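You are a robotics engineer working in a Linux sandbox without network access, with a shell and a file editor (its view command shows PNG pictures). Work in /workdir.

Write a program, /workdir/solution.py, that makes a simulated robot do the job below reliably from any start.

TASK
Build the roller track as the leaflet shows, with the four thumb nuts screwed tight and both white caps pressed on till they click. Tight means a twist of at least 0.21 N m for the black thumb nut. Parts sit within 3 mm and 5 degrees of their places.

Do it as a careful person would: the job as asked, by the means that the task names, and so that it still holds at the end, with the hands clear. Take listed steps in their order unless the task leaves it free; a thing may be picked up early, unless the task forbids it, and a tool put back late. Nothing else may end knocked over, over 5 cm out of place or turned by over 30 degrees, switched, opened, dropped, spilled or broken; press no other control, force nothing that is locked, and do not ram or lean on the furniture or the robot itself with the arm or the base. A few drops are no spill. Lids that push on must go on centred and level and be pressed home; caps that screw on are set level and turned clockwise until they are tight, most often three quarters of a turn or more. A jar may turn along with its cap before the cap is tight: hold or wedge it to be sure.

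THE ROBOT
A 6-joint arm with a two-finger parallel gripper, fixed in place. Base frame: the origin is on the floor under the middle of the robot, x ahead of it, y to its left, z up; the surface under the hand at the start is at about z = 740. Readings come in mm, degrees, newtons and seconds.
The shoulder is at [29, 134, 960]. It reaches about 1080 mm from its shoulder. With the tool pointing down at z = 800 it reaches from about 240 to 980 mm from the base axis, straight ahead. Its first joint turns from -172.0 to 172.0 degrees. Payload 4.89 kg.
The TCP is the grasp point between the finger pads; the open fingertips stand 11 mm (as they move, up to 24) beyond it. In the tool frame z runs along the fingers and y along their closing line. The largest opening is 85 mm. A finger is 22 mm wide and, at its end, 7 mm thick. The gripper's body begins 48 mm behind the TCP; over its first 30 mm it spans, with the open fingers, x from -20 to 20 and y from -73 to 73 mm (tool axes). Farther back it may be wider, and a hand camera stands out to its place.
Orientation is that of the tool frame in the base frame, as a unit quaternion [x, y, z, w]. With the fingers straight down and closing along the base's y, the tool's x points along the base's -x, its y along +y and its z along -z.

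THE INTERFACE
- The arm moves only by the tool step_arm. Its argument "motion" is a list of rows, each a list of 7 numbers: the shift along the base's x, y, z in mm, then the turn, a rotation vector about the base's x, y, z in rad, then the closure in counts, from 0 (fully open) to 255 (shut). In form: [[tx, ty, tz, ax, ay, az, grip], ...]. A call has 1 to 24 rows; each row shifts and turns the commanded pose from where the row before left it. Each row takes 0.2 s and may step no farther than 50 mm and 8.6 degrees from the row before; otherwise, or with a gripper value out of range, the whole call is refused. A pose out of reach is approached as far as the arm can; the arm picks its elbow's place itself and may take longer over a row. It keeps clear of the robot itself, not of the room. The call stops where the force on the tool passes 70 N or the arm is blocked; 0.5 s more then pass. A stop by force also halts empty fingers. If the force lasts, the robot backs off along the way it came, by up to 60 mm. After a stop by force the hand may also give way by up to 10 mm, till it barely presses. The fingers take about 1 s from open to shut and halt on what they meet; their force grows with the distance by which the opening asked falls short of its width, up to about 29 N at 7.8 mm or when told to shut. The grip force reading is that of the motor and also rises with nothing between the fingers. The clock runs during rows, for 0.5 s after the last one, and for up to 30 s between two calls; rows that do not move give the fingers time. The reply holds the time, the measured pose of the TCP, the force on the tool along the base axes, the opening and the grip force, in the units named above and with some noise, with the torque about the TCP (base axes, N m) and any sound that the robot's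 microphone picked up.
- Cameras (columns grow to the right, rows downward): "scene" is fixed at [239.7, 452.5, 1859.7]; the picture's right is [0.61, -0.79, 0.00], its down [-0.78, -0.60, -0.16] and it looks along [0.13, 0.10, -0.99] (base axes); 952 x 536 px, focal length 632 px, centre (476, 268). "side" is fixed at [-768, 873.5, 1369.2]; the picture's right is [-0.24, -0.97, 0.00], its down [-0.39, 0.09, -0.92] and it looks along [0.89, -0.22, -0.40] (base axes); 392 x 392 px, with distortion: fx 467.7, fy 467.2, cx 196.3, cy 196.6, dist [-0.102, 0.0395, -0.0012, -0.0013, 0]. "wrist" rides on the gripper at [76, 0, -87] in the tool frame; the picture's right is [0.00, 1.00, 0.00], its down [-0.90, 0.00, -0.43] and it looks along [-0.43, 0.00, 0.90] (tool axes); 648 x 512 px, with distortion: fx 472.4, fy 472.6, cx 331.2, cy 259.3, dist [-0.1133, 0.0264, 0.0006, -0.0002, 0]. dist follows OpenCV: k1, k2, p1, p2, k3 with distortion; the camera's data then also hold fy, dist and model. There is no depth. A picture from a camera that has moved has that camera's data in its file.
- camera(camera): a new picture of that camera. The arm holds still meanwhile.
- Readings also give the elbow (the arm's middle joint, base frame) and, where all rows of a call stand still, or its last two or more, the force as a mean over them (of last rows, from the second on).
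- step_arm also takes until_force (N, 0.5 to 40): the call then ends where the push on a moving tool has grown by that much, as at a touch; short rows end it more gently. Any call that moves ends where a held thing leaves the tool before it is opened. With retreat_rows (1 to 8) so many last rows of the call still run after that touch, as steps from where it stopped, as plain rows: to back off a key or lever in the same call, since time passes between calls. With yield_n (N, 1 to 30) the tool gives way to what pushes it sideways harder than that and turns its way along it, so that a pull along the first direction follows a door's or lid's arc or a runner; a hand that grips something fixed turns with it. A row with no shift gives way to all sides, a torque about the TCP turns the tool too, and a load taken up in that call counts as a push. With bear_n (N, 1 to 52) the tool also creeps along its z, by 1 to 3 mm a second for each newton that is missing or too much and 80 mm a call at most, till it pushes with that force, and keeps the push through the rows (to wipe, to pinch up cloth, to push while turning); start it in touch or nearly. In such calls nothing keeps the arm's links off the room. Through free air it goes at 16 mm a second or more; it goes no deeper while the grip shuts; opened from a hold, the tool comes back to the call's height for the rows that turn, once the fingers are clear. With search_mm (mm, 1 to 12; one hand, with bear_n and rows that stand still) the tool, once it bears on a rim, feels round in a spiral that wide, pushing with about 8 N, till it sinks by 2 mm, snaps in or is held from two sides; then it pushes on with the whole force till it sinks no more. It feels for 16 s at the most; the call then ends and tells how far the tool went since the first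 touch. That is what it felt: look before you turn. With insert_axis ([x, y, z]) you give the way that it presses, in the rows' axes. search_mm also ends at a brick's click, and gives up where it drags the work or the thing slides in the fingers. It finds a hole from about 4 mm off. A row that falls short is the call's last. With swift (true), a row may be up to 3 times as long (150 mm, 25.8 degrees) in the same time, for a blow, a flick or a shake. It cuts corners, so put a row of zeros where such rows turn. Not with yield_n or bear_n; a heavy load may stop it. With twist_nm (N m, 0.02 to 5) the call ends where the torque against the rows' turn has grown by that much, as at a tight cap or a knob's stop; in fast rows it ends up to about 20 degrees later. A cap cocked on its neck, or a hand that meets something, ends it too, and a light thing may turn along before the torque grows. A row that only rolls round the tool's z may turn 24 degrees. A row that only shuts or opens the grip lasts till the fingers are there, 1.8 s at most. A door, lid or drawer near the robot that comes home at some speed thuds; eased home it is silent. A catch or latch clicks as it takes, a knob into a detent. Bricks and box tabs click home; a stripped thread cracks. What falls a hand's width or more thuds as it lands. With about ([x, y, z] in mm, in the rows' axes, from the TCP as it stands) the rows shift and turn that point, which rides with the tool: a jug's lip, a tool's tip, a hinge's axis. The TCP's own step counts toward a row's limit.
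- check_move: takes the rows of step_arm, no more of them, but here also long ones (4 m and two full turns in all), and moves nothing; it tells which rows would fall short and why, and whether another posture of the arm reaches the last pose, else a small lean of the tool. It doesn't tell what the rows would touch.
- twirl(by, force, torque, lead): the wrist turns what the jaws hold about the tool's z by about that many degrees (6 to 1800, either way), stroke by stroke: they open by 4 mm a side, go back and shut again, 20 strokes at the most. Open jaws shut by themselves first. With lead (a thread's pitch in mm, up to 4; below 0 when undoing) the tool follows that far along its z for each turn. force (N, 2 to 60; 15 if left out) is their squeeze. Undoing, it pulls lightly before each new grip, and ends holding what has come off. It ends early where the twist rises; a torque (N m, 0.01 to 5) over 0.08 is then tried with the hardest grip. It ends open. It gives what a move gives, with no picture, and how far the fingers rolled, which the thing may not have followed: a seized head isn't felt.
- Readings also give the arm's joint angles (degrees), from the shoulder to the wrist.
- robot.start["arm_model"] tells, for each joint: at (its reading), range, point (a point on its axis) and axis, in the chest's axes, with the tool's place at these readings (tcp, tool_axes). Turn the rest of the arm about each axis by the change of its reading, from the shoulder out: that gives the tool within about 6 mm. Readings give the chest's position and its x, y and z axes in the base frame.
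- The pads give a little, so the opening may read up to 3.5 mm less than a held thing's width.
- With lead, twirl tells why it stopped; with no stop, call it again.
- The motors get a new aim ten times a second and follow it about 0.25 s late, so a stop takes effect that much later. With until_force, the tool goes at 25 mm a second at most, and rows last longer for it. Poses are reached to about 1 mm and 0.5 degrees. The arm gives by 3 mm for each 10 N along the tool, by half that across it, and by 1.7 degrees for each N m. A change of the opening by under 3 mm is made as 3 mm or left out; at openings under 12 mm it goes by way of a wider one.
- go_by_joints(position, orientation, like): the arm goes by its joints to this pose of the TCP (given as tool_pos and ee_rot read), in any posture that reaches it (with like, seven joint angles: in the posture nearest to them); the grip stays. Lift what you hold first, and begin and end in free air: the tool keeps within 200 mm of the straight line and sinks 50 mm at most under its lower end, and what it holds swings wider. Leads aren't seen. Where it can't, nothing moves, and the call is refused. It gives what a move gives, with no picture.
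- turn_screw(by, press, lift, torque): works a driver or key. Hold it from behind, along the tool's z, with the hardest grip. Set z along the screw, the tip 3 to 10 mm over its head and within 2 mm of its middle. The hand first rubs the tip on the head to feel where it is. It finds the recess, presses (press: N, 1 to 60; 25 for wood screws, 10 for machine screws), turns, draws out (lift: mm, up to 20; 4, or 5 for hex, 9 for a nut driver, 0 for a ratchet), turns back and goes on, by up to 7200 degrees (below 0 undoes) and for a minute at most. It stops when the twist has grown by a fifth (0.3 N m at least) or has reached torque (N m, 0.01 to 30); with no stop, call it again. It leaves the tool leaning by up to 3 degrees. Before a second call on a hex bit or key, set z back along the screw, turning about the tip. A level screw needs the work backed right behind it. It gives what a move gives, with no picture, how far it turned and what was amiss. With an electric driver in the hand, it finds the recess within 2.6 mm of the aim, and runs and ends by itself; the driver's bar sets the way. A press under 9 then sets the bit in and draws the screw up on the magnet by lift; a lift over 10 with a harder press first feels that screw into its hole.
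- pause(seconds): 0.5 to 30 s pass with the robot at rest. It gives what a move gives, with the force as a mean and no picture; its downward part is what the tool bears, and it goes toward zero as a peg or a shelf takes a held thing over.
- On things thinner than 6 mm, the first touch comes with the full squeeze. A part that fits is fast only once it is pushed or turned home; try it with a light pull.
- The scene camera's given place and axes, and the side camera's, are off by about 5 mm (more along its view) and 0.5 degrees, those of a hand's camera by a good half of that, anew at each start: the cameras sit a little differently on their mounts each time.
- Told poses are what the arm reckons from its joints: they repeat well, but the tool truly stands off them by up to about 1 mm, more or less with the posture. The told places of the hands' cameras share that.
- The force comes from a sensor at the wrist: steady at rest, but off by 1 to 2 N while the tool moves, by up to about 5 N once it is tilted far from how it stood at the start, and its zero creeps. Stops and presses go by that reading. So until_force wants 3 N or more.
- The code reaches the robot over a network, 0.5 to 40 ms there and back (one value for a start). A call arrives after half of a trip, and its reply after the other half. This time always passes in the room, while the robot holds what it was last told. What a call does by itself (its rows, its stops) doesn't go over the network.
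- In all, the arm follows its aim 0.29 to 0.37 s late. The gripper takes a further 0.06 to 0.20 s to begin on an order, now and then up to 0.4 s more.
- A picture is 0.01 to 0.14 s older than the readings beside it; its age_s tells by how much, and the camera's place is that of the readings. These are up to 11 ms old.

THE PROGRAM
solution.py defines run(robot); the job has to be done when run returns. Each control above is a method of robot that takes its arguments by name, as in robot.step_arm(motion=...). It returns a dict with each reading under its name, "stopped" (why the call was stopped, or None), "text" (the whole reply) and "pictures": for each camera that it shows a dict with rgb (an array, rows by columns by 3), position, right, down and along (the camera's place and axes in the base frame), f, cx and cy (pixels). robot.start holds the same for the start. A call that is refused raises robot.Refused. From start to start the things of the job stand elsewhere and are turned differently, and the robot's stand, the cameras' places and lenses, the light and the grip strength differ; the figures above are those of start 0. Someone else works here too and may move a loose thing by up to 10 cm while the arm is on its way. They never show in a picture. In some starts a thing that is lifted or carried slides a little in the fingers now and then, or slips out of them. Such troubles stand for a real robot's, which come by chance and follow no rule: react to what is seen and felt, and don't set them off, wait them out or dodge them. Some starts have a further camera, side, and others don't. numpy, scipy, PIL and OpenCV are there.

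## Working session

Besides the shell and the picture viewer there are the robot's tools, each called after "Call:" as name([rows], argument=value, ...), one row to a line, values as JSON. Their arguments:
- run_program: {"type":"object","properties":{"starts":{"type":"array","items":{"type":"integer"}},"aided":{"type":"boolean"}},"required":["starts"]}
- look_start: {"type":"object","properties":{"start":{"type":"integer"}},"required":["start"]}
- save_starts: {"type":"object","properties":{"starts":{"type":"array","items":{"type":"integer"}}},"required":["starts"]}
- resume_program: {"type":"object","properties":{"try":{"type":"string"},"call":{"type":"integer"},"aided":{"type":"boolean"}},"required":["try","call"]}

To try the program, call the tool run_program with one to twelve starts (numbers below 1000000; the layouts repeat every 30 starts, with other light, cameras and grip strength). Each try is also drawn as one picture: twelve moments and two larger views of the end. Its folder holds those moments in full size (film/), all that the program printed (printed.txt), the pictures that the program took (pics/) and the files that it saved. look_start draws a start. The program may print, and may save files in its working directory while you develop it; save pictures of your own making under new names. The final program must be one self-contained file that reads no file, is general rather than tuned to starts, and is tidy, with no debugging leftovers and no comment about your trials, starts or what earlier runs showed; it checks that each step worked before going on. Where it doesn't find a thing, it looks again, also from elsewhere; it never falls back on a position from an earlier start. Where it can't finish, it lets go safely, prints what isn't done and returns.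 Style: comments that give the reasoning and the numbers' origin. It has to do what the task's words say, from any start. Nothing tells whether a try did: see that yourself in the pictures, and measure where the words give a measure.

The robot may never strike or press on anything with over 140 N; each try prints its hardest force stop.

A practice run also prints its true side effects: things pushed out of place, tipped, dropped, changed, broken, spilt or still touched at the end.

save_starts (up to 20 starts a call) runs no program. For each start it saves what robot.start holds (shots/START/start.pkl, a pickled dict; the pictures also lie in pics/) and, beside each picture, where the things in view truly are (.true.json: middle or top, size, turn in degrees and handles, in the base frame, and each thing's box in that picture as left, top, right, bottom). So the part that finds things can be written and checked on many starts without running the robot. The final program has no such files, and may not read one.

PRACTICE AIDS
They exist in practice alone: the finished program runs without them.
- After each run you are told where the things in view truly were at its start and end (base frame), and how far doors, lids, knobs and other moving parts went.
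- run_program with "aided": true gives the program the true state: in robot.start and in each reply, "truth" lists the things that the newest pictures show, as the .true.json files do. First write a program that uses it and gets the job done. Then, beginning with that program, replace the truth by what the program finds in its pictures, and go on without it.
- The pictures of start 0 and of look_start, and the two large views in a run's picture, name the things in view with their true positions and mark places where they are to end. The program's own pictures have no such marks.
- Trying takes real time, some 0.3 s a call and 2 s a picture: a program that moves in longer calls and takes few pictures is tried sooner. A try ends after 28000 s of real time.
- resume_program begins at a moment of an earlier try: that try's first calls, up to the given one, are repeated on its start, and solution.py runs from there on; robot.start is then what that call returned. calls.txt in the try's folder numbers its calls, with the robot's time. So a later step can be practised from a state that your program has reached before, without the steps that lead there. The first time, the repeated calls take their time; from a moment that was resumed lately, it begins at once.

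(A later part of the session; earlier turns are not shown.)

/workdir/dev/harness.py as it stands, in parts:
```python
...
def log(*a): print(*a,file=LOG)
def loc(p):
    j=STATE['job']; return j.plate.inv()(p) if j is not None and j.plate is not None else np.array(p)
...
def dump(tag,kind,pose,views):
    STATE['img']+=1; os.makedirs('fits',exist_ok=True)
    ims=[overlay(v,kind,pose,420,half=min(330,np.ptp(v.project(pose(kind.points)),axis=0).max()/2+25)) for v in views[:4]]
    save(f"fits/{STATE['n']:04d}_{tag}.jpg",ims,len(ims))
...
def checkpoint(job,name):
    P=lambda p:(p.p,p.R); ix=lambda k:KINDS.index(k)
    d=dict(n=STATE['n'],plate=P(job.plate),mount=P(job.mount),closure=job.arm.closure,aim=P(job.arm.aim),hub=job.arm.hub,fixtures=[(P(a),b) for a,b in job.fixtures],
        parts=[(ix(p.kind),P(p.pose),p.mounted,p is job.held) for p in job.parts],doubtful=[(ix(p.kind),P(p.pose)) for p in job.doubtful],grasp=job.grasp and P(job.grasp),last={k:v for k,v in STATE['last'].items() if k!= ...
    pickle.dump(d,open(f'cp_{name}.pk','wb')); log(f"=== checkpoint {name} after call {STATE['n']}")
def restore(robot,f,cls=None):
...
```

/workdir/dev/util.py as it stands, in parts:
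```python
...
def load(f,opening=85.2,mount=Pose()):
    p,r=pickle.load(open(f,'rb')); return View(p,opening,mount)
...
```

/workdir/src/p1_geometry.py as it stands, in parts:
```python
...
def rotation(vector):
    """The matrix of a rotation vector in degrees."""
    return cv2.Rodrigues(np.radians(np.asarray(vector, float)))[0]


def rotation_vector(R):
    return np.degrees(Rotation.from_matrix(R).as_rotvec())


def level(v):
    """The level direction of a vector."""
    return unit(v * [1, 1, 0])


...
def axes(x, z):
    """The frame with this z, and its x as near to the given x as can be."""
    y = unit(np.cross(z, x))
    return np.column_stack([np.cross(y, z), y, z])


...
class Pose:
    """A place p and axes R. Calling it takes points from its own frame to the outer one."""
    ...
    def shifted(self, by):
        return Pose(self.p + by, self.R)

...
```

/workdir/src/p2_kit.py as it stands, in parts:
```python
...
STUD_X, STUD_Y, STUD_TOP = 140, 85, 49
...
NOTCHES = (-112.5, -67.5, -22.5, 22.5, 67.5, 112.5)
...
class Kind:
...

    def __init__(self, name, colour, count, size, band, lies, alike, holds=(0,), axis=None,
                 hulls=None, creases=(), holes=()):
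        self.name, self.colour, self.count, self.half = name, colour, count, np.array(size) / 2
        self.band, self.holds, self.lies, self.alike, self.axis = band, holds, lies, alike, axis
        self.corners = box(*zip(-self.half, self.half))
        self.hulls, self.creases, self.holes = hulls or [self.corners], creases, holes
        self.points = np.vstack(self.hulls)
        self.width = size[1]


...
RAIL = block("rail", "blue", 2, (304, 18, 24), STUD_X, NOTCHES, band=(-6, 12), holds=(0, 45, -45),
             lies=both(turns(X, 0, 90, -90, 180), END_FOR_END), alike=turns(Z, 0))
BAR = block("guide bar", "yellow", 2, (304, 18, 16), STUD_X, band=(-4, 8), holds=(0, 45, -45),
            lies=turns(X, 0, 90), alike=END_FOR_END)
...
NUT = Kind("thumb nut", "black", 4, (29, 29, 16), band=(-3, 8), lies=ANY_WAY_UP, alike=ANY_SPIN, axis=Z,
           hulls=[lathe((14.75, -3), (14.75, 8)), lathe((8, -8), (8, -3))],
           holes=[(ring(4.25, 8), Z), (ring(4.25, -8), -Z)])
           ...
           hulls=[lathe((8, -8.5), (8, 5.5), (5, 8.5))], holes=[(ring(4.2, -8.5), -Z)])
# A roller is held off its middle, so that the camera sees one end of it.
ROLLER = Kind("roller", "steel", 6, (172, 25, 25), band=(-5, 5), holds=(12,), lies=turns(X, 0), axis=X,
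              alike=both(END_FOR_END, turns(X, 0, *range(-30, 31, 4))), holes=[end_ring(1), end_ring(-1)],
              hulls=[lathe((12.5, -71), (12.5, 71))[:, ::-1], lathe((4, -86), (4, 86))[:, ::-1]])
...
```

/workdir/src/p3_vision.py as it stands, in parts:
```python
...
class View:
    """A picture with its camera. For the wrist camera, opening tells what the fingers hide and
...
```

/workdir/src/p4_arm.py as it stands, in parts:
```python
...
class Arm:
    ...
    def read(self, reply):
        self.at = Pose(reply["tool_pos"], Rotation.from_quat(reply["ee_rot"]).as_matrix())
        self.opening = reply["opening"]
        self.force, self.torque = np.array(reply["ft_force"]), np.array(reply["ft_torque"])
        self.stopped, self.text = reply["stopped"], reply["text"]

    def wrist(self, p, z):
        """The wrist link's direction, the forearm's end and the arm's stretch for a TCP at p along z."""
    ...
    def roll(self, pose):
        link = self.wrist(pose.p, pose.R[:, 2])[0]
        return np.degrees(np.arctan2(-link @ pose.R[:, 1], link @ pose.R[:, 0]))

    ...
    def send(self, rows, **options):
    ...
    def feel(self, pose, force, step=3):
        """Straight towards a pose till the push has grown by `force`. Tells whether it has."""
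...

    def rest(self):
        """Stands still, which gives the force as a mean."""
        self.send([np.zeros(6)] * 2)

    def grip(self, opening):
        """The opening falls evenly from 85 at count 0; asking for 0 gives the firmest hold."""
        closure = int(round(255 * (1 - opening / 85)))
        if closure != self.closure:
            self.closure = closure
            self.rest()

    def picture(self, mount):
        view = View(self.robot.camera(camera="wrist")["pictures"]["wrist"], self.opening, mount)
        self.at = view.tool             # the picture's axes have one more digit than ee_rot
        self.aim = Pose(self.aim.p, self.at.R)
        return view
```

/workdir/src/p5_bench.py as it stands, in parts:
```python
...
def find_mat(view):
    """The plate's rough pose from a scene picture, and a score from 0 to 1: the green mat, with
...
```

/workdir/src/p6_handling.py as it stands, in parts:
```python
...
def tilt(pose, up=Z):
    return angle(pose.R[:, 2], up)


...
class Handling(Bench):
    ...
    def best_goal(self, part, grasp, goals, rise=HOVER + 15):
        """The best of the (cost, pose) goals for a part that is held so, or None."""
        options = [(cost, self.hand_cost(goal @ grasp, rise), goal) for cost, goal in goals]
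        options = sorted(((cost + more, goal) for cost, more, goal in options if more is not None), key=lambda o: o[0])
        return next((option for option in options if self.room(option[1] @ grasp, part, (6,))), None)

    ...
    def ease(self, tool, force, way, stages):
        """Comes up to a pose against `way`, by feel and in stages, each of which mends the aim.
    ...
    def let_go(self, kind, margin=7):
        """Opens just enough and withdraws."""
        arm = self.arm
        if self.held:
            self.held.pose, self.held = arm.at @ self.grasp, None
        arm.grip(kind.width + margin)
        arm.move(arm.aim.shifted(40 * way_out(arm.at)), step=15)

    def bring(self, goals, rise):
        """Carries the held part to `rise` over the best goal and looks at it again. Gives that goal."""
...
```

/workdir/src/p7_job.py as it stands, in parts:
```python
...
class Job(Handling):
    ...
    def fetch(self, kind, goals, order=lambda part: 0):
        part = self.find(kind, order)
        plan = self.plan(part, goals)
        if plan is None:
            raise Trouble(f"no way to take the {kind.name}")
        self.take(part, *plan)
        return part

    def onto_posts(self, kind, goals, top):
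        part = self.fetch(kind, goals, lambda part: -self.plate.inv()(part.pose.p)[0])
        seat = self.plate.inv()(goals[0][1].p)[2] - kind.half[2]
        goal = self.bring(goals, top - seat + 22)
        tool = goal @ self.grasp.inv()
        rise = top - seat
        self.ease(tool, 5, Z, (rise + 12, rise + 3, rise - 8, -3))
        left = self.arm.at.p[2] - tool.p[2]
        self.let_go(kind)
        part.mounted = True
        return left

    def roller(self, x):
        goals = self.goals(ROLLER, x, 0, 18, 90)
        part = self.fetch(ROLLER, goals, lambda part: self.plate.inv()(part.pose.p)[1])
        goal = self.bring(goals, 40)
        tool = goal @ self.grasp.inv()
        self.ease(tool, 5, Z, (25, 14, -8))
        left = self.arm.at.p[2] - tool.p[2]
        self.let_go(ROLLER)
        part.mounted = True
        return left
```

Call:
resume_program(try="010_start8", call=44)

```text
start 8: the program ran to its end; ended at 178 s after 37 calls; force stops 0; side effects: rt rail0 is still touched; picture: runs/011_start8/film.png
truly, at the start (base frame, mm): notched rail middle [271.0, 653.0, 764.0], turned -135.0 degrees; guide bar middle [197.0, 734.0, 760.0], turned 45.0 degrees; notched rail middle [232.0, 692.0, 764.0], turned 45.0 degrees; guide bar middle [132.0, 774.0, 760.0], turned -122.0 degrees; track roller middle [545.0, 185.0, 766.0], turned 45.0 degrees; track roller middle [584.0, 223.0, 766.0], turned 45.0 degrees; track roller middle [623.0, 262.0, 766.0], turned 45.0 degrees; track roller middle [662.0, 301.0, 766.0], turned 45.0 degrees; track roller middle [701.0, 340.0, 766.0], turned 45.0 degrees; track roller middle [740.0, 379.0, 766.0], turned 45.0 degrees; end stop middle [470.0, 351.0, 775.0], turned -146.0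 degrees; black thumb nut middle [458.0, 286.0, 760.0], turned 36.0 degrees; black thumb nut middle [245.0, 545.0, 760.0], turned -92.0 degrees; black thumb nut middle [297.0, 433.0, 760.0], turned 156.0 degrees; black thumb nut middle [345.0, 468.0, 760.0], turned 165.0 degrees; pin cap middle [405.0, 347.0, 760.0], turned 131.0 degrees
truly, at the end (base frame, mm): notched rail middle [525.0, 596.0, 839.0], turned -44.0 degrees; guide bar middle [197.0, 734.0, 760.0], turned 45.0 degrees; notched rail middle [232.0, 692.0, 764.0], turned 45.0 degrees; guide bar middle [132.0, 774.0, 760.0], turned -122.0 degrees; track roller middle [545.0, 185.0, 766.0], turned 45.0 degrees; track roller middle [584.0, 223.0, 766.0], turned 45.0 degrees; track roller middle [623.0, 262.0, 766.0], turned 45.0 degrees; track roller middle [662.0, 301.0, 766.0], turned 45.0 degrees; track roller middle [701.0, 340.0, 766.0], turned 45.0 degrees; track roller middle [740.0, 379.0, 766.0], turned 45.0 degrees; end stop middle [470.0, 351.0, 775.0], turned -146.0 degrees; black thumb nut middle [458.0, 286.0, 760.0], turned 36.0 degrees; black thumb nut middle [245.0, 545.0, 760.0], turned -92.0 degrees; black thumb nut middle [297.0, 433.0, 760.0], turned 156.0 degrees; black thumb nut middle [345.0, 468.0, 760.0], turned 165.0 degrees; pin cap middle [405.0, 347.0, 760.0], turned 131.0 degrees
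```

```bash
cd /workdir && ls runs | tail -2; ./L 8 | grep -E "RES|checkpoint|fit|search" | cut -c1-420
```

```text
010_start8
011_start8
   #49 t104 3 {'bear_n': 10, 'search_mm': 5} at [ 0.9 83.6 30. ] F [-0.  -0.3  4.9] T [-0.05 -0.05  0.  ] op 18.0 the tool went since the first touch: [-0.2, -2.1, -0.8] | stopped in row 3: it sank and bears again, or is held from two sides; the commanded pose is now the measured one
RES 0 0 0 [ 0.6  -1.45  0.5 ] [-0.14  1.13  1.5 ] [-0.05 -0.05  0.  ] stopped in row 3: it sank and bears again, or is held from two sides; the commanded pose is now the measured one
  fit[check_hold] rail 0.86 [ 0.16 83.68 80.04] [  -0.17    0.17 -179.99] d=[ 0.58  0.38 -0.41] [-0.04 -0.2  -0.07]
   #54 t116 3 {'bear_n': 10, 'search_mm': 5} at [-0.1 83.5 29.7] F [-0.5 -0.   3.4] T [ 0.02 -0.01  0.04] op 18.0 the tool went since the first touch: [-3.3, 1.0, -48.5] | stopped in row 3: it sank and bears again, or is held from two sides; the commanded pose is now the measured one
RES 2.5 0 0 [-0.32 -1.52  0.2 ] [-0.21  0.07  0.7 ] [ 0.02 -0.01  0.04] stopped in row 3: it sank and bears again, or is held from two sides; the commanded pose is now the measured one
  fit[check_hold] rail 0.87 [-0.79 83.38 80.56] [   0.06    0.03 -179.99] d=[ 0.54  0.39 -0.34] [-0.04 -0.17 -0.  ]
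   #59 t128 3 {'bear_n': 10, 'search_mm': 5} at [ 0.6 85.1 29.6] F [-0.2 -0.4  3.7] T [-0.07  0.07  0.03] op 18.0 the tool went since the first touch: [-2.3, -2.2, -48.3] | stopped in row 3: it sank and bears again, or is held from two sides; the commanded pose is now the measured one
RES 0 2.5 0 [0.32 0.11 0.1 ] [-0.    0.42  0.3 ] [-0.07  0.07  0.03] stopped in row 3: it sank and bears again, or is held from two sides; the commanded pose is now the measured one
  fit[check_hold] rail 0.86 [-0.23 85.04 80.26] [  0.34  -0.15 179.98] d=[ 0.62  0.4  -0.23] [-0.03 -0.43 -0.02]
   #64 t141 3 {'bear_n': 10, 'search_mm': 5} at [ 0.2 83.8 29.5] F [-0.3  0.   3.1] T [-0.07  0.01  0.06] op 18.0 the tool went since the first touch: [3.1, -0.6, -48.5] | stopped in row 3: it sank and bears again, or is held from two sides; the commanded pose is now the measured one
RES -3 -3 0 [-0.04 -1.24  0.  ] [ 0.07 -0.35  0.9 ] [-0.07  0.01  0.06] stopped in row 3: it sank and bears again, or is held from two sides; the commanded pose is now the measured one
  fit[check_hold] rail 0.86 [-0.61 84.25 80.81] [  -0.52    0.51 -179.97] d=[ 0.56  0.38 -0.06] [-0.03 -0.19  0.02]
   #69 t151 3 {'bear_n': 10, 'search_mm': 5} at [ 1.3 84.  63.6] F [-0.2 -0.1  5.4] T [-0.03 -0.06  0.03] op 18.0 the tool went since the first touch: [-2.6, 1.2, -14.1] | stopped in row 3: it sank and bears again, or is held from two sides; the commanded pose is now the measured one
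RES 4 0 0 [ 1.02 -1.02 34.1 ] [-0.21  0.35  0.5 ] [-0.03 -0.06  0.03] stopped in row 3: it sank and bears again, or is held from two sides; the commanded pose is now the measured one
  fit[check_hold] rail 0.86 [ 0.36 83.97 81.21] [  -0.21    0.18 -179.97] d=[0.58 0.39 0.23] [-0.03  0.01 -0.  ]
   #74 t165 3 {'bear_n': 10, 'search_mm': 5} at [-0.2 84.2 29. ] F [-0.5 -0.   3.4] T [ 0.01 -0.01  0.01] op 18.0 the tool went since the first touch: [-1.4, -0.2, -37.0] | stopped in row 3: it sank and bears again, or is held from two sides; the commanded pose is now the measured one
RES 0 0 0.7 [-0.46 -0.81 -0.5 ] [-0.28 -0.14  0.9 ] [ 0.01 -0.01  0.01] stopped in row 3: it sank and bears again, or is held from two sides; the commanded pose is now the measured one
  fit[check_hold] rail 0.86 [ 0.44 84.35 80.82] [ -0.36   0.1  179.92] d=[0.45 0.41 0.5 ] [-0.03 -2.66  0.02]
   #79 t176 3 {'bear_n': 10, 'search_mm': 5} at [ 2.4 85.  52. ] F [-0.1 -0.4  4.3] T [-0.07 -0.07 -0.01] op 18.0 the tool went since the first touch: [-1.4, -1.1, -25.2] | stopped in row 3: it sank and bears again, or is held from two sides; the commanded pose is now the measured one
RES 2 2 -0.5 [ 2.08  0.04 22.5 ] [0.57 0.28 0.7 ] [-0.07 -0.07 -0.01] stopped in row 3: it sank and bears again, or is held from two sides; the commanded pose is now the measured one
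  fit[check_hold] rail 0.62 [-0.33 83.   72.09] [  -8.8     0.94 -179.02] d=[ 0.29  1.31 -1.37] [-0.12 -0.56  0.32]/workdir/runs/011_start8
```

```bash
cd /workdir && cat > /tmp/reach.py <<'E'
import sys; sys.path.insert(0,'/workdir/dev')
from util import *
class R: pass
out={}
for s in range(30):
    r=R(); r.start=pickle.load(open(f'shots/{s}/start.pkl','rb')); r.start.setdefault('stopped',None); r.start.setdefault('text','')
    arm=Arm(r); plate,sc=find_mat(View(r.start['pictures']['scene'])); out[s]=(plate.p,plate.R,arm.hub)
    row=[]
    for x,y,z in ((-140,85,66),(140,85,66),(140,28,70),(0,85,30),(-140,-85,66),(305,83,18)):
        p=plate([x,y,z]); o=level(p-arm.hub)
        for t in range(0,40):
            zz=rotation(np.cross(o,Z)*t)@-Z
            if arm.wrist(p,zz)[2]<812: break
        row.append(f'{arm.wrist(p,-Z)[2]:.0f}/{t}')
    print(s,arm.hub,plate.p@rotation(-45*Z),round(rotation_vector(plate.R)[2]),*row)
pickle.dump(out,open('dev/plates.pk','wb'))
E
python /tmp/reach.py; python -c "
import pickle;s=pickle.load(open('/workdir/shots/0/start.pkl','rb'));print(s['arm_model'])"
```

```text
0 [ 60.1  -0.1 960. ] [-35.36 756.6  766.  ] -45 726/0 700/0 644/0 696/0 564/0 721/0
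1 [ 59.7   0.  960. ] [ -3.54 901.56 766.  ] -45 861/12 847/9 791/0 840/7 694/0 871/15
2 [ 59.9   0.  960. ] [ 42.43 806.1  766.  ] -45 758/0 758/0 703/0 742/0 591/0 793/0
3 [ 59.8   0.  960. ] [ -3.54 816.71 766.  ] -45 777/0 763/0 707/0 754/0 612/0 788/0
4 [ 60.1   0.1 960. ] [ 17.68 760.14 766.  ] -45 717/0 709/0 653/0 696/0 552/0 741/0
5 [ 60.1  -0.1 960.1] [-98.99 855.6  766.  ] -45 839/7 796/0 740/0 803/0 679/0 804/0
6 [ 60.   -0.3 960.1] [-49.5  912.17 766.  ] -45 881/17 854/10 798/0 854/10 717/0 870/14
7 [ 59.9  -0.1 959.9] [-42.43 862.67 766.  ] -45 831/5 805/0 749/0 803/0 667/0 823/3
8 [ 60.    0.  960.2] [-49.5  707.11 766.  ] -45 683/0 649/0 593/0 648/0 522/0 669/0
9 [ 59.9   0.1 959.9] [ 56.57 919.24 766.  ] -45 868/14 872/15 817/2 856/11 700/0 905/24
10 [ 60.2   0.1 959.8] [-102.53  703.57  766.  ] -45 697/0 644/0 588/0 653/0 541/0 652/0
11 [ 60.    0.  960.1] [-49.5 855.6 766. ] -45 826/4 798/0 741/0 797/0 662/0 814/1
12 [ 59.8  -0.2 960.1] [-35.36 806.1  766.  ] -45 775/0 749/0 693/0 746/0 611/0 769/0
13 [ 60.1   0.2 960. ] [-116.67  816.71  766.  ] -45 808/0 757/0 701/0 767/0 649/0 762/0
14 [ 60.   0. 960.] [-98.99 806.1  766.  ] -45 792/0 747/0 690/0 754/0 633/0 755/0
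15 [ 60.1   0.  959.9] [-63.64 813.17 766.  ] -45 789/0 754/0 698/0 756/0 627/0 769/0
16 [ 60.1  -0.1 960.2] [-91.92 763.68 766.  ] -45 750/0 704/0 648/0 711/0 591/0 714/0
17 [ 60.    0.1 960.1] [-49.5  862.67 766.  ] -44 831/5 807/0 751/0 804/0 666/0 826/4
18 [ 60.1   0.1 960. ] [-42.43 799.03 766.  ] -45 769/0 741/0 685/0 739/0 606/0 760/0
19 [ 59.9  -0.1 960. ] [ 14.14 820.24 766.  ] -46 779/0 766/0 710/0 757/0 614/0 792/0
20 [ 59.9   0.  960.1] [-10.61 866.21 766.  ] -45 827/4 811/0 755/0 804/0 662/0 834/6
21 [ 60.   -0.1 960.1] [-95.46 809.64 766.  ] -45 795/0 750/0 694/0 757/0 635/0 759/0
22 [ 60.1  -0.1 960. ] [-98.99 813.17 766.  ] -45 799/0 754/0 697/0 761/0 639/0 762/0
23 [ 60.1   0.1 959.9] [-49.5 756.6 766. ] -45 730/0 699/0 642/0 697/0 568/0 717/0
24 [ 59.8   0.1 960.2] [-14.14 855.6  766.  ] -45 818/2 800/0 744/0 794/0 652/0 823/3
25 [ 60.    0.1 960. ] [-49.5  848.53 766.  ] -45 819/2 790/0 734/0 790/0 655/0 807/0
26 [ 60.1  -0.2 960.1] [-137.89  703.57  766.  ] -45 710/0 645/0 589/0 661/0 557/0 646/0
27 [ 59.9   0.  959.8] [-49.5  714.18 766.  ] -45 690/0 656/0 600/0 655/0 529/0 676/0
28 [ 60.    0.2 960. ] [-53.03 760.14 766.  ] -45 734/0 702/0 646/0 701/0 573/0 720/0
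29 [ 60.1   0.1 960. ] [-38.89 746.   766.  ] -45 717/0 689/0 633/0 686/0 555/0 710/0
{'at': [13.04, -4.1, 0.0, 103.68, 99.59, 90.05, 12.98], 'range': [[-170.0, 170.0], [-95.0, 112.0], [0.0, 0.0], [2.0, 164.0], [-66.0, 273.0], [-170.0, 170.0], [-175.0, 175.0]], 'point': [[60.0, 0.0, 0.0], [28.9, 134.4, 0.0], [28.9, 134.4, 0.0], [28.8, 0.0, 423.9], [405.4, 87.2, 358.7], [376.7, 210.9, 358.7], [474.2, 233.4, 258.7]], 'axis': [[0.0, 0.0, 1.0], [-0.2257, 0.9742, 0.0], [0.0, 0.0, 0.0], [-0.2257, 0.9742, 0.0], [0.2257, -0.9742, 0.0], [-0.9742, -0.2257, -0.0002], [0.0004, -0.0008, -1.0]], 'slides': [False, False, False, False, False, False, False], 'tcp': [474.2, 233.3, 116.7], 'tool_axes': [[-1.0, -0.0011, -0.0004], [-0.0011, 1.0, -0.0008], [0.0004, -0.0008, -1.0]]}
```

```bash
cd /workdir && python - <<'E'
s=open('src/p4_arm.py').read()
s=s.replace('''    def rest(self):''','''    def bear(self, force, search=None):
        """Presses straight down, feeling round in a spiral of that width if it is given."""
        options = {"search_mm": search} if search else {}
        self.send([np.zeros(6)] * 3, bear_n=force, insert_axis=[0, 0, -1], **options)
        self.aim = self.at

    def rest(self):''')
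open('src/p4_arm.py','w').write(s)
s=open('src/p2_kit.py').read()
s=s.replace("holds=(12,)","holds=(0,)").replace("# A roller is held off its middle, so that the camera sees one end of it.\n","")
open('src/p2_kit.py','w').write(s)
s=open('src/p7_job.py').read()
a=s.index('    def onto_posts')
s=s[:a]+'''    def onto_posts(self, kind, goals, top):
        part = self.fetch(kind, goals, lambda part: -self.plate.inv()(part.pose.p)[0])
        rise = top - (self.plate.inv()(goals[0][1].p)[2] - kind.half[2])
        goal = self.bring(goals, rise + 22)
        tool = goal @ self.grasp.inv()
        self.ease(tool, 5, Z, (rise + 12, rise + 3))
        for _ in range(3):
            self.arm.bear(10, 4)
            left = self.arm.at.p[2] - tool.p[2]
            if left < 2:
                break
        self.let_go(kind)
        part.mounted = True
        return left

    def roller(self, x):
        goals = self.goals(ROLLER, x, 0, 16, 90)
        part = self.fetch(ROLLER, goals, lambda part: self.plate.inv()(part.pose.p)[1])
        goal = self.bring(goals, 40)
        tool = goal @ self.grasp.inv()
        self.ease(tool, 5, Z, (30, 20, -4))
        left = self.arm.at.p[2] - tool.p[2]
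        self.let_go(ROLLER)
        part.mounted = True
        return left
'''
open('src/p7_job.py','w').write(s)
E
cat > solution.py <<'E'
import sys; sys.path.insert(0,'/workdir/dev')
from harness import *
def run(robot):
    job=restore(robot,'/workdir/runs/010_start8/cp_survey.pk'); arm=job.arm
    for y,yaw in ((STUD_Y,180),(-STUD_Y,0)): log('LEFT',job.onto_posts(RAIL,job.goals(RAIL,0,y,12,yaw),STUD_TOP))
    checkpoint(job,'rails')
    for x in NOTCHES: log('LEFT',job.roller(x))
    checkpoint(job,'rollers')
    for y in (STUD_Y,-STUD_Y): log('LEFT',job.onto_posts(BAR,job.goals(BAR,0,y,32),STUD_TOP))
    checkpoint(job,'bars')
    goals=job.goals(NUT,-STUD_X,-STUD_Y,48)
    part=job.fetch(NUT,goals)
    job.bring(goals,30); checkpoint(job,'nut')
E
```

```text
(no output)
```

Call:
resume_program(try="010_start8", call=28)

```text
start 8: the program ran to its end; ended at 432 s after 230 calls; force stops 0; side effects: rt nut3 is still touched; picture: runs/012_start8/film.png
truly, at the start (base frame, mm): notched rail middle [271.0, 653.0, 764.0], turned -135.0 degrees; guide bar middle [197.0, 734.0, 760.0], turned 45.0 degrees; notched rail middle [232.0, 692.0, 764.0], turned 45.0 degrees; guide bar middle [132.0, 774.0, 760.0], turned -122.0 degrees; track roller middle [545.0, 185.0, 766.0], turned 45.0 degrees; track roller middle [584.0, 223.0, 766.0], turned 45.0 degrees; track roller middle [623.0, 262.0, 766.0], turned 45.0 degrees; track roller middle [662.0, 301.0, 766.0], turned 45.0 degrees; track roller middle [701.0, 340.0, 766.0], turned 45.0 degrees; track roller middle [740.0, 379.0, 766.0], turned 45.0 degrees; end stop middle [470.0, 351.0, 775.0], turned -146.0 degrees; black thumb nut middle [458.0, 286.0, 760.0], turned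 36.0 degrees; black thumb nut middle [245.0, 545.0, 760.0], turned -92.0 degrees; black thumb nut middle [297.0, 433.0, 760.0], turned 156.0 degrees; black thumb nut middle [345.0, 468.0, 760.0], turned 165.0 degrees; pin cap middle [405.0, 347.0, 760.0], turned 131.0 degrees
truly, at the end (base frame, mm): notched rail middle [525.0, 596.0, 778.0], turned -45.0 degrees; guide bar middle [525.0, 595.0, 798.0], turned 135.0 degrees; notched rail middle [404.0, 476.0, 778.0], turned 135.0 degrees; guide bar middle [405.0, 475.0, 798.0], turned 135.0 degrees; track roller middle [386.0, 616.0, 782.0], turned 135.0 degrees; track roller middle [417.0, 584.0, 782.0], turned 135.0 degrees; track roller middle [450.0, 553.0, 782.0], turned 135.0 degrees; track roller middle [481.0, 520.0, 782.0], turned 135.0 degrees; track roller middle [513.0, 489.0, 782.0], turned 135.0 degrees; track roller middle [546.0, 457.0, 782.0], turned 135.0 degrees; end stop middle [470.0, 351.0, 775.0], turned -146.0 degrees; black thumb nut middle [458.0, 286.0, 760.0], turned 36.0 degrees; black thumb nut middle [245.0, 545.0, 760.0], turned -92.0 degrees; black thumb nut middle [297.0, 433.0, 760.0], turned 156.0 degrees; black thumb nut middle [306.0, 576.0, 844.0], turned -180.0 degrees; pin cap middle [405.0, 347.0, 760.0], turned 131.0 degrees
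```

```bash
cd /workdir && ls runs | tail -2; ./L 8 | grep -E "LEFT|checkpoint|fit|search|plan|^!" | cut -c1-220; tail -5 runs/012*/printed.txt
```

```text
011_start8
012_start8
  fit[inspect] rail 0.80 [-220.06  -55.36   -1.2 ] [ 0.35  0.07 90.01] d=[-0.08  0.09  0.8 ] [ 0.27 -0.18  0.01]
> plan rail 
< plan [0.0s] tool [-219.98  -55.41   16.22] tilt 0 roll 16 pitch 0 grasp [ 0.    0.   17.43] margin 16
  fit[check_hold] rail 0.87 [-220.15  -55.66   48.18] [ 0.57  0.17 90.  ] d=[-0.48  0.42 -0.36] [-0.03 -0.08 -0.07]
  fit[check_hold] rail 0.87 [-1.44 85.   81.58] [ -0.55  -0.14 179.66] d=[ 0.32  0.45 -1.  ] [-0.03  0.12 -0.05]
   #47 t81 3 {'bear_n': 10, 'insert_axis': [0, 0, -1], 'search_mm': 4} at [ 1.3 84.1 29.9] F [-0.9 -0.2  3.4] T [-0.06 -0.04  0.02] op 18.0 the tool went since the first touch: [0.3, -1.8, -24.7] | stopped in row 3: it s
LEFT 0.5951364143791125
  fit[inspect] rail 0.89 [-275.16  -55.47   -1.57] [ -0.24   0.53 -89.99] d=[-0.1   0.1   0.43] [   0.3     0.77 -179.99]
> plan rail 
< plan [0.0s] tool [-275.02  -55.53   15.85] tilt 1 roll 20 pitch 0 grasp [ 0.    0.   17.43] margin 16
  fit[check_hold] rail 0.90 [-274.55  -56.28   47.93] [  0.01   0.63 -90.04] d=[ 0.44 -0.5   0.14] [0.11 0.14 0.02]
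  fit[check_hold] rail 0.79 [  0.88 -84.47  82.54] [-0.02 -0.27 -0.35] d=[-0.21 -0.5  -0.49] [ 0.07 -0.42 -0.  ]
   #68 t121 3 {'bear_n': 10, 'insert_axis': [0, 0, -1], 'search_mm': 4} at [ -0.4 -86.   30.1] F [-1.1 -0.5  2.8] T [0.05 0.04 0.02] op 18.0 the tool went since the first touch: [-0.1, -1.2, -23.8] | stopped in row 3: it
LEFT 0.12467290854488056
=== checkpoint rails after call 70
  fit[inspect] roller 0.70 [ 305.73 -192.59    0.7 ] [-0.   -0.34 -0.12] d=[0.36 1.54 2.2 ] [-0.   -0.34 -0.12]
> plan roller 
< plan [0.4s] tool [ 305.62 -192.59   18.84] tilt 0 roll 51 pitch 0 grasp [ 0.    0.   18.14] margin 16
  fit[check_hold] roller 0.85 [ 306.05 -192.36   50.53] [-0.02  0.06 -0.04] d=[0.41 0.33 0.15] [-0.    0.42  0.05]
  fit[check_hold] roller 0.59 [-113.01    2.5    50.02] [ 5.47 -5.48 89.56] d=[ 1.69  0.67 -5.72] [-0.02 -6.93 -0.24]
LEFT 0.7017234879781427
  fit[inspect] roller 0.60 [ 305.43 -136.79   -0.62] [-0.    0.91  0.61] d=[0.03 0.09 0.88] [-0.    0.91  0.61]
> plan roller 
< plan [0.4s] tool [ 305.72 -136.79   17.52] tilt 1 roll 54 pitch 0 grasp [ 0.    0.   18.14] margin 16
  fit[check_hold] roller 0.83 [ 306.92 -136.66   51.37] [ 0.22 -0.14  0.07] d=[0.51 0.36 1.32] [-0.   -1.23 -0.48]
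  fit[check_hold] roller 0.62 [-68.99   1.17  50.66] [ 1.56 -1.18 89.48] d=[ 0.82  1.46 -5.45] [-0.   -1.68 -0.5 ]
LEFT -0.42239363937653707
  fit[inspect] roller 0.61 [305.67 -82.06  -0.04] [-0.    0.59  0.27] d=[ 0.31 -0.23  1.46] [-0.    0.59  0.27]
> plan roller 
< plan [0.5s] tool [305.85 -82.06  18.1 ] tilt 1 roll 57 pitch 0 grasp [ 0.    0.   18.14] margin 16
  fit[check_hold] roller 0.69 [306.02 -82.16  50.96] [ 0.15 -0.11  0.09] d=[0.37 0.34 0.97] [ 0.   -0.6  -0.33]
  fit[check_hold] roller 0.83 [-22.8    0.07  56.72] [ 0.79 -0.72 89.59] d=[0.44 0.36 0.99] [-0.   -0.9  -0.33]
LEFT 0.15972784567964027
  fit[inspect] roller 0.60 [305.82 -26.6   -0.78] [-0.    1.19  0.79] d=[0.59 1.79 0.72] [-0.    1.19  0.79]
> plan roller 
< plan [0.4s] tool [306.2  -26.6   17.36] tilt 1 roll 59 pitch 0 grasp [ 0.    0.   18.14] margin 16
  fit[check_hold] roller 0.72 [305.01 -25.19  42.51] [-0.1   3.2   1.13] d=[-0.51  1.67 -6.71] [0.   2.11 0.03]
  fit[check_hold] roller 0.84 [22.22  0.15 57.29] [ 0.87 -0.9  89.12] d=[0.13 0.35 1.69] [-0.   -1.23 -0.42]
LEFT -0.6810536670244574
  fit[inspect] roller 0.61 [305.53  28.1   -0.45] [-0.    0.95  0.58] d=[0.28 1.26 1.05] [-0.    0.95  0.58]
> plan roller 
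< plan [0.4s] tool [305.83  28.1   17.69] tilt 1 roll 61 pitch 0 grasp [ 0.    0.   18.14] margin 16
  fit[check_hold] roller 0.64 [305.64  28.52  47.77] [  -3.47   -0.11 -179.32] d=[ 0.11 -0.72 -1.18] [ 0.   -1.3  -0.16]
  fit[check_hold] roller 0.80 [66.66  0.55 56.81] [  0.77   0.91 -90.59] d=[-0.38 -0.35  1.32] [-0.    1.27 -0.45]
LEFT -0.14857211068306242
  fit[inspect] roller 0.65 [305.03  83.04  -0.24] [ 0.   -0.39 -0.12] d=[-0.27 -0.45  1.26] [ 0.   -0.39 -0.12]
> plan roller 
< plan [0.4s] tool [304.9   83.04  17.9 ] tilt 0 roll 65 pitch 0 grasp [ 0.    0.   18.14] margin 16
  fit[check_hold] roller 0.64 [306.37  82.87  50.84] [-0.35  0.03 -0.04] d=[1.05 0.35 1.1 ] [-0.02  0.5  -0.04]
  fit[check_hold] roller 0.80 [112.4    1.76  57.35] [-0.33  0.33 89.85] d=[1.07 0.34 1.29] [ 0.    0.4  -0.04]
LEFT -0.533622379122562
=== checkpoint rollers after call 196
  fit[inspect] guide bar 0.78 [-330.02  -50.04   -5.07] [ 0.6   0.29 89.99] d=[-3.55 -0.09  0.93] [ 0.57 -0.2  -0.  ]
> plan guide bar 
< plan [0.3s] tool [-329.83  -44.14   16.66] tilt 20 roll 20 pitch 20 grasp [ 5.97  0.03 21.72] margin 16
  fit[check_hold] guide bar 0.84 [-330.14  -50.39   43.75] [ 0.61  0.22 90.07] d=[ 0.01  0.48 -1.41] [-0.03 -0.02 -0.01]
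  fit[check_hold] guide bar 0.94 [ 1.38 84.56 78.11] [ -0.55  -0.13 180.  ] d=[-0.02  0.4  -0.31] [-0.02  0.04  0.01]
   #216 t360 3 {'bear_n': 10, 'insert_axis': [0, 0, -1], 'search_mm': 4} at [-6.8 83.3 54.2] F [-0.3 -0.1  5.3] T [-0.18 -0.04 -0.1 ] op 18.0 the tool went since the first touch: [-1.2, -1.2, -5.7] | stopped in row 3: it
LEFT 0.44347175993902965
  fit[inspect] guide bar 0.77 [-403.92  -67.56   -5.54] [  0.4    0.19 102.8 ] d=[-2.1   0.39  0.46] [ 0.35 -0.17 -1.2 ]
> plan guide bar 
< plan [0.3s] tool [-405.12  -61.77   16.2 ] tilt 20 roll 14 pitch 20 grasp [ 5.97  0.02 21.72] margin 16
  fit[check_hold] guide bar 0.78 [-402.97  -67.44   43.66] [  0.34   0.19 102.87] d=[ 0.01  0.44 -0.94] [-0.02  0.06  0.11]
  fit[check_hold] guide bar 0.96 [ -0.94 -84.53  77.87] [0.07 0.2  0.43] d=[ 0.04  0.36 -0.79] [-0.02  0.32  0.14]
   #238 t402 3 {'bear_n': 10, 'insert_axis': [0, 0, -1], 'search_mm': 4} at [  6.8 -86.   54. ] F [-0.7 -0.6  4.2] T [0.11 0.04 0.05] op 18.0 the tool went since the first touch: [0.3, -1.4, -0.3] | stopped in row 3: it 
LEFT -0.019775823556756222
=== checkpoint bars after call 240
  fit[inspect] thumb nut 0.76 [ -36.94 -133.47   -5.45] [-2.21 -0.29 44.87] d=[ 0.06 -4.2   0.55] [-2.21 -0.29 44.87]
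> plan thumb nut 
< plan [0.7s] tool [ -37.32 -132.81   14.42] tilt 2 roll 0 pitch 0 grasp [ 0.    0.   19.88] margin 16
  fit[check_hold] thumb nut 0.84 [ -37.62 -133.28   44.73] [  0.81  -0.99 -90.35] d=[ 0.13 -0.45 -0.1 ] [0.06 1.66 0.  ]
  fit[check_hold] thumb nut 0.79 [-141.23  -84.64   77.72] [  0.84   1.69 -74.86] d=[-0.05 -0.45 -0.35] [ 0.07  1.77 -0.  ]
=== checkpoint nut after call 258/workdir/runs/012_start8
```

```bash
cd /workdir && cat > solution.py <<'E'
import sys; sys.path.insert(0,'/workdir/dev')
from harness import *
def run(robot):
    job=restore(robot,'/workdir/runs/012_start8/cp_nut.pk'); arm=job.arm; robot=job.robot
    goal=job.best_goal(job.held,job.grasp.inv(),job.goals(NUT,-STUD_X,-STUD_Y,48))[1]
    tool=goal@job.grasp.inv(); log('seat',loc(tool.p),tilt(tool,-Z))
    tool=Pose(job.plate([-STUD_X,-STUD_Y,48+19.9]),axes(tool.R[:,0],-Z))
    job.ease(tool,5,Z,(22,13)); arm.picture(job.mount)
    arm.feel(tool.shifted(-2*Z),5); log('RES',loc(arm.at.p-tool.p+job.plate.p)); arm.picture(job.mount)
    arm.bear(8,3); log('RES',loc(arm.at.p-tool.p+job.plate.p)); arm.picture(job.mount)
    for i in range(5):
        r=robot.twirl(by=720,force=15,torque=0.3,lead=1.25); arm.read(r); log('RES',loc(arm.at.p-tool.p+job.plate.p),r['text'].split('\n')[-3:]); arm.picture(job.mount)
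E
```

```text
(no output)
```

Call:
resume_program(try="012_start8", call=258)

```text
start 8: the program ran to its end; ended at 629 s after 17 calls; force stops 0; side effects: none; picture: runs/013_start8/film.png
truly, at the start (base frame, mm): notched rail middle [271.0, 653.0, 764.0], turned -135.0 degrees; guide bar middle [197.0, 734.0, 760.0], turned 45.0 degrees; notched rail middle [232.0, 692.0, 764.0], turned 45.0 degrees; guide bar middle [132.0, 774.0, 760.0], turned -122.0 degrees; track roller middle [545.0, 185.0, 766.0], turned 45.0 degrees; track roller middle [584.0, 223.0, 766.0], turned 45.0 degrees; track roller middle [623.0, 262.0, 766.0], turned 45.0 degrees; track roller middle [662.0, 301.0, 766.0], turned 45.0 degrees; track roller middle [701.0, 340.0, 766.0], turned 45.0 degrees; track roller middle [740.0, 379.0, 766.0], turned 45.0 degrees; end stop middle [470.0, 351.0, 775.0], turned -146.0 degrees; black thumb nut middle [458.0, 286.0, 760.0], turned 36.0 degrees; black thumb nut middle [245.0, 545.0, 760.0], turned -92.0 degrees; black thumb nut middle [297.0, 433.0, 760.0], turned 156.0 degrees; black thumb nut middle [345.0, 468.0, 760.0], turned 165.0 degrees; pin cap middle [405.0, 347.0, 760.0], turned 131.0 degrees
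truly, at the end (base frame, mm): notched rail middle [525.0, 596.0, 778.0], turned -45.0 degrees; guide bar middle [525.0, 595.0, 798.0], turned 135.0 degrees; notched rail middle [405.0, 476.0, 778.0], turned 135.0 degrees; guide bar middle [405.0, 475.0, 798.0], turned 135.0 degrees; track roller middle [386.0, 616.0, 782.0], turned 135.0 degrees; track roller middle [417.0, 583.0, 782.0], turned 135.0 degrees; track roller middle [450.0, 553.0, 782.0], turned 135.0 degrees; track roller middle [481.0, 520.0, 782.0], turned 135.0 degrees; track roller middle [513.0, 489.0, 782.0], turned 135.0 degrees; track roller middle [546.0, 457.0, 782.0], turned 135.0 degrees; end stop middle [470.0, 351.0, 775.0], turned -146.0 degrees; black thumb nut middle [458.0, 286.0, 760.0], turned 36.0 degrees; black thumb nut middle [245.0, 545.0, 760.0], turned -92.0 degrees; black thumb nut middle [297.0, 433.0, 760.0], turned 156.0 degrees; black thumb nut middle [306.0, 575.0, 814.0], turned 153.0 degrees; pin cap middle [405.0, 347.0, 760.0], turned 131.0 degrees
```

```bash
cd /workdir && ./L 8 | cut -c1-520; tail -5 runs/013*/printed.txt; ls runs/013*/pics | tail -20
```

```text
seat [-140.    -85.01   67.82] 0.055667825685965594
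   #259 t433 3 {'until_force': 5} at [-139.6  -84.4   89.6] F [-0.3  0.1  0.3] T [-0.02 -0.06  0.01] op 29.9 
   #260 t434 3 {'until_force': 5} at [-139.5  -85.5   81.1] F [-0.1  0.4  0.4] T [-0.06 -0.02  0.03] op 29.9 
   #262 t436 6 {'until_force': 5} at [-140.   -85.5   76.2] F [-0.2  0.6  0.5] T [-0.1   0.01  0.01] op 29.9 stopped in row 4: FORCE
RES [ 0.04 -0.47  8.27]
   #264 t441 3 {'bear_n': 8, 'insert_axis': [0, 0, -1], 'search_mm': 3} at [-139.8  -85.8   76. ] F [-1.5 -0.6  7.6] T [-0.01 -0.06  0.02] op 29.9 the tool went since the first touch: [-0.2, -0.3, -0.1] | stopped in row 3: it sank and bears again, or is held from two sides; the commanded pose is now the measured one
RES [ 0.18 -0.75  8.07]
   #266 t494 twirl {'by': 720, 'force': 15, 'torque': 0.3, 'lead': 1.25} at [-139.8  -85.8   74. ] F [0.1 0.1 0.1] T [-0.01  0.01  0.  ] op 44.7 fingers rolled: 720.0 | strokes: 6
RES [ 0.18 -0.75  6.07] ['chest axes: [[1.0, 0.0, 0.0], [0.0, 1.0, 0.0], [0.0, 0.0, 1.0]]', 'fingers rolled: 720.0', 'strokes: 6']
   #268 t547 twirl {'by': 720, 'force': 15, 'torque': 0.3, 'lead': 1.25} at [-140.   -85.9   72.5] F [-0.3  0.  -0. ] T [-0.01 -0.01  0.01] op 44.7 fingers rolled: 720.0 | strokes: 6
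RES [ 0.04 -0.89  4.57] ['chest axes: [[1.0, 0.0, 0.0], [0.0, 1.0, 0.0], [0.0, 0.0, 1.0]]', 'fingers rolled: 720.0', 'strokes: 6']
   #270 t602 twirl {'by': 720, 'force': 15, 'torque': 0.3, 'lead': 1.25} at [-139.5  -86.4   70.1] F [-0.2 -0.  -0. ] T [ 0.03  0.   -0.02] op 44.7 fingers rolled: 720.0 | strokes: 6
RES [ 0.53 -1.39  2.17] ['chest axes: [[1.0, 0.0, 0.0], [0.0, 1.0, 0.0], [0.0, 0.0, 1.0]]', 'fingers rolled: 720.0', 'strokes: 6']
   #272 t617 twirl {'by': 720, 'force': 15, 'torque': 0.3, 'lead': 1.25} at [-139.5  -86.2   70. ] F [-0.1  0.4  0.3] T [-0.08  0.01  0.  ] op 45.2 fingers rolled: 30.0 | strokes: 2 | stopped: the twist at the wrist rose to the torque asked for
RES [ 0.46 -1.18  2.07] ['fingers rolled: 30.0', 'strokes: 2', 'stopped: the twist at the wrist rose to the torque asked for']
   #274 t629 twirl {'by': 720, 'force': 15, 'torque': 0.3, 'lead': 1.25} at [-139.6  -86.2   70. ] F [-0.1  0.1  0. ] T [ 0.02 -0.01  0.  ] op 44.4 fingers rolled: 1.0 | strokes: 2 | stopped: the twist at the wrist rose to the torque asked for
RES [ 0.39 -1.25  2.07] ['fingers rolled: 1.0', 'strokes: 2', 'stopped: the twist at the wrist rose to the torque asked for']
298_wrist.json
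298_wrist.png
301_wrist.json
301_wrist.png
304_wrist.json
304_wrist.png
306_wrist.json
306_wrist.png
309_wrist.json
309_wrist.png
312_wrist.json
312_wrist.png
315_wrist.json
315_wrist.png
317_wrist.json
317_wrist.png
319_wrist.json
319_wrist.png/workdir/runs/013_start8
```

```bash
cd /workdir && ls -l --time-style=full-iso runs/013*/pics/*png | tail -9 | awk '{print $7,$9}'; cat > solution.py <<'E'
import sys; sys.path.insert(0,'/workdir/dev')
from harness import *
def run(robot):
    job=restore(robot,'/workdir/runs/012_start8/cp_nut.pk'); arm=job.arm; arm.read(robot.start); arm.aim=arm.at; arm.closure=120; robot=job.robot
    log(arm.roll(arm.at))
    arm.grip(0)
    for i in range(14):
        arm.send([np.r_[0,0,0,0,0,-np.radians(1.5)]]+[np.zeros(6)]*2); 
    arm.grip(40)
    for i in range(10): arm.rest()
    arm.grip(0)
    for i in range(14):
        arm.send([np.r_[0,0,0,0,0,np.radians(1.5)]]+[np.zeros(6)]*2); 
    arm.grip(40)
    r=robot.twirl(by=200,force=15,torque=3,lead=1.25); arm.read(r)
E
```

```text
00:00:00.000000000 runs/013_start8/pics/298_wrist.png
00:00:00.000000000 runs/013_start8/pics/301_wrist.png
00:00:00.000000000 runs/013_start8/pics/304_wrist.png
00:00:00.000000000 runs/013_start8/pics/306_wrist.png
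00:00:00.000000000 runs/013_start8/pics/309_wrist.png
00:00:00.000000000 runs/013_start8/pics/312_wrist.png
00:00:00.000000000 runs/013_start8/pics/315_wrist.png
00:00:00.000000000 runs/013_start8/pics/317_wrist.png
00:00:00.000000000 runs/013_start8/pics/319_wrist.png
```

Call:
resume_program(try="013_start8", call=273)

```text
start 8: the program ran to its end; ended at 686 s after 43 calls; force stops 0; side effects: none; picture: runs/014_start8/film.png
truly, at the start (base frame, mm): notched rail middle [271.0, 653.0, 764.0], turned -135.0 degrees; guide bar middle [197.0, 734.0, 760.0], turned 45.0 degrees; notched rail middle [232.0, 692.0, 764.0], turned 45.0 degrees; guide bar middle [132.0, 774.0, 760.0], turned -122.0 degrees; track roller middle [545.0, 185.0, 766.0], turned 45.0 degrees; track roller middle [584.0, 223.0, 766.0], turned 45.0 degrees; track roller middle [623.0, 262.0, 766.0], turned 45.0 degrees; track roller middle [662.0, 301.0, 766.0], turned 45.0 degrees; track roller middle [701.0, 340.0, 766.0], turned 45.0 degrees; track roller middle [740.0, 379.0, 766.0], turned 45.0 degrees; end stop middle [470.0, 351.0, 775.0], turned -146.0 degrees; black thumb nut middle [458.0, 286.0, 760.0], turned 36.0 degrees; black thumb nut middle [245.0, 545.0, 760.0], turned -92.0 degrees; black thumb nut middle [297.0, 433.0, 760.0], turned 156.0 degrees; black thumb nut middle [345.0, 468.0, 760.0], turned 165.0 degrees; pin cap middle [405.0, 347.0, 760.0], turned 131.0 degrees
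truly, at the end (base frame, mm): notched rail middle [525.0, 596.0, 778.0], turned -45.0 degrees; guide bar middle [525.0, 595.0, 798.0], turned 135.0 degrees; notched rail middle [404.0, 476.0, 778.0], turned 135.0 degrees; guide bar middle [405.0, 475.0, 798.0], turned 135.0 degrees; track roller middle [386.0, 616.0, 782.0], turned 135.0 degrees; track roller middle [417.0, 583.0, 782.0], turned 135.0 degrees; track roller middle [450.0, 553.0, 782.0], turned 135.0 degrees; track roller middle [481.0, 520.0, 782.0], turned 135.0 degrees; track roller middle [513.0, 489.0, 782.0], turned 135.0 degrees; track roller middle [546.0, 457.0, 782.0], turned 135.0 degrees; end stop middle [470.0, 351.0, 775.0], turned -146.0 degrees; black thumb nut middle [458.0, 286.0, 760.0], turned 36.0 degrees; black thumb nut middle [245.0, 545.0, 760.0], turned -92.0 degrees; black thumb nut middle [297.0, 433.0, 760.0], turned 156.0 degrees; black thumb nut middle [306.0, 575.0, 814.0], turned 151.0 degrees; pin cap middle [405.0, 347.0, 760.0], turned 131.0 degrees
```

```bash
cd /workdir && ./L 8 | cut -c1-320; tail -5 runs/014*/printed.txt; tail -3 runs/013*/calls.txt
```

```text
-28.682332551618376
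   #259 t618 2  at [-139.5  -86.1   70.3] F [-0.   0.4  0.6] T [-0.11  0.1  -0.05] op 29.3 
   #260 t620 3  at [-139.5  -86.    70.3] F [-0.3  0.3  0.4] T [-0.04  0.08  0.16] op 28.7 
   #261 t621 3  at [-139.5  -86.    70.2] F [-0.4  0.3  0.2] T [ 0.04 -0.13  0.29] op 29.3 
   #262 t622 3  at [-139.6  -86.    70.2] F [-0.1  0.4  0.1] T [ 0.08 -0.09  0.35] op 29.3 
   #263 t623 3  at [-139.6  -86.    70.2] F [-0.1  0.3 -0. ] T [ 0.04 -0.25  0.28] op 29.3 
   #264 t624 3  at [-139.7  -86.    70.2] F [-0.   0.2  0. ] T [ 0.08 -0.2   0.32] op 29.3 
   #265 t626 3  at [-139.7  -86.    70.1] F [0.1 0.4 0. ] T [-0.01  0.16  0.24] op 29.3 
   #266 t627 3  at [-139.7  -86.    70.1] F [-0.1  0.3 -0. ] T [ 0.06 -0.22  0.33] op 29.6 
   #267 t628 3  at [-139.7  -86.    70.1] F [-0.1  0.3  0.2] T [ 0.   -0.07  0.26] op 29.6 
   #268 t629 3  at [-139.7  -86.    70. ] F [0.1 0.3 0. ] T [-0.01  0.06  0.26] op 29.6 
   #269 t630 3  at [-139.7  -86.    70. ] F [ 0.1  0.4 -0.1] T [-0.08  0.18  0.15] op 29.6 
   #270 t632 3  at [-139.7  -86.    69.9] F [-0.1  0.2 -0.2] T [ 0.06 -0.25  0.24] op 29.6 
   #271 t633 3  at [-139.7  -86.    69.9] F [ 0.3  0.3 -0. ] T [-0.08  0.12  0.15] op 29.9 
   #272 t634 3  at [-139.7  -86.    69.9] F [0.1 0.4 0.2] T [0.01 0.15 0.24] op 29.9 
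   #273 t635 3  at [-139.7  -86.    69.8] F [-0.1  0.2  0. ] T [ 0.01 -0.05  0.23] op 29.9 
   #274 t636 2  at [-139.7  -86.    69.8] F [-0.2  0.  -0.2] T [-0.04 -0.03 -0.01] op 40.0 
   #275 t638 2  at [-139.7  -86.    69.8] F [-0.2 -0.  -0.2] T [-0.06 -0.05 -0.01] op 40.0 
   #276 t638 2  at [-139.7  -86.    69.8] F [-0.3  0.  -0.2] T [-0.05  0.04  0.  ] op 40.0 
   #277 t640 2  at [-139.7  -86.    69.8] F [-0.2  0.  -0.2] T [ 0.   -0.07 -0.01] op 40.0 
   #278 t640 2  at [-139.7  -86.    69.8] F [-0.2 -0.  -0.2] T [-0.01 -0.03 -0.01] op 40.0 
   #279 t642 2  at [-139.7  -86.    69.8] F [-0.2 -0.  -0.2] T [ 0.   -0.03 -0.01] op 40.0 
   #280 t642 2  at [-139.7  -86.    69.8] F [-0.2 -0.  -0.2] T [-0.03 -0.01 -0.02] op 40.0 
   #281 t644 2  at [-139.7  -86.    69.8] F [-0.3 -0.  -0.2] T [ 0.02 -0.04 -0.02] op 40.0 
   #282 t644 2  at [-139.7  -86.    69.8] F [-0.2  0.  -0.2] T [ 0.05 -0.02 -0.01] op 40.0 
   #283 t646 2  at [-139.7  -86.    69.8] F [-0.3  0.  -0.2] T [ 0.   -0.03  0.  ] op 40.0 
   #284 t646 2  at [-139.7  -86.    69.8] F [-0.2  0.  -0.2] T [-0.04 -0.06 -0.02] op 40.0 
   #285 t648 2  at [-139.7  -86.    69.9] F [-0.1  0.   0. ] T [ 0.02 -0.18  0.04] op 29.9 
   #286 t649 3  at [-139.7  -86.1   69.8] F [-0.3  0.1  0.1] T [ 0.04 -0.18 -0.16] op 29.9 
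   #287 t650 3  at [-139.7  -86.1   69.8] F [-0.3 -0.1  0.2] T [ 0.12 -0.29 -0.07] op 29.9 
   #288 t652 3  at [-139.7  -86.1   69.8] F [-0.6  0.2 -0. ] T [ 0.04 -0.21 -0.12] op 29.9 
   #289 t653 3  at [-139.7  -86.1   69.7] F [-0.3 -0.1  0.1] T [ 0.   -0.13 -0.05] op 29.6 
   #290 t655 3  at [-139.7  -86.2   69.8] F [-0.2 -0.3  0. ] T [ 0.04 -0.31  0.04] op 29.6 
   #291 t656 3  at [-139.5  -86.2   69.9] F [-0.4 -0.2 -0.1] T [ 0.01 -0.3  -0.03] op 29.6 
   #292 t657 3  at [-139.6  -86.1   70. ] F [-0.3  0.   0.1] T [ 0.   -0.1  -0.06] op 29.6 
   #293 t658 3  at [-139.6  -86.1   70.1] F [-0.7 -0.1 -0.3] T [ 0.06 -0.2   0.02] op 29.3 
   #294 t660 3  at [-139.7  -86.    70.2] F [-0.7 -0.  -0.2] T [-0.02  0.06 -0.06] op 29.3 
   #295 t661 3  at [-139.7  -86.    70.2] F [-0.5 -0.3 -0. ] T [-0.01  0.01 -0.13] op 28.7 
   #296 t662 3  at [-139.7  -86.    70.3] F [-0.6 -0.5 -0.2] T [ 0.16 -0.25 -0.19] op 28.7 
   #297 t663 3  at [-139.7  -86.    70.4] F [-0.8 -0.5 -0. ] T [ 0.14 -0.31 -0.17] op 29.3 
   #298 t664 3  at [-139.7  -85.9   70.4] F [-0.7 -0.4 -0.1] T [ 0.14 -0.24 -0.17] op 29.3 
   #299 t666 3  at [-139.7  -86.    70.4] F [-0.3 -0.1 -0.2] T [-0.06  0.07 -0.22] op 29.3 
   #300 t668 2  at [-139.7  -86.    70.3] F [-0.6 -0.1 -0.6] T [-0.02 -0.18 -0.01] op 40.3 
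   #301 t686 twirl {'by': 200, 'force': 15, 'torque': 3, 'lead': 1.25} at [-139.5  -86.1   70.1] F [-0.6 -0.2 -0.2] T [ 0.06 -0.12  0.  ] op 44.1 fingers rolled: 200.0 | strokes: 3
273 616.7 s camera
274 629.0 s twirl
275 629.0 s camera/workdir/runs/014_start8
```

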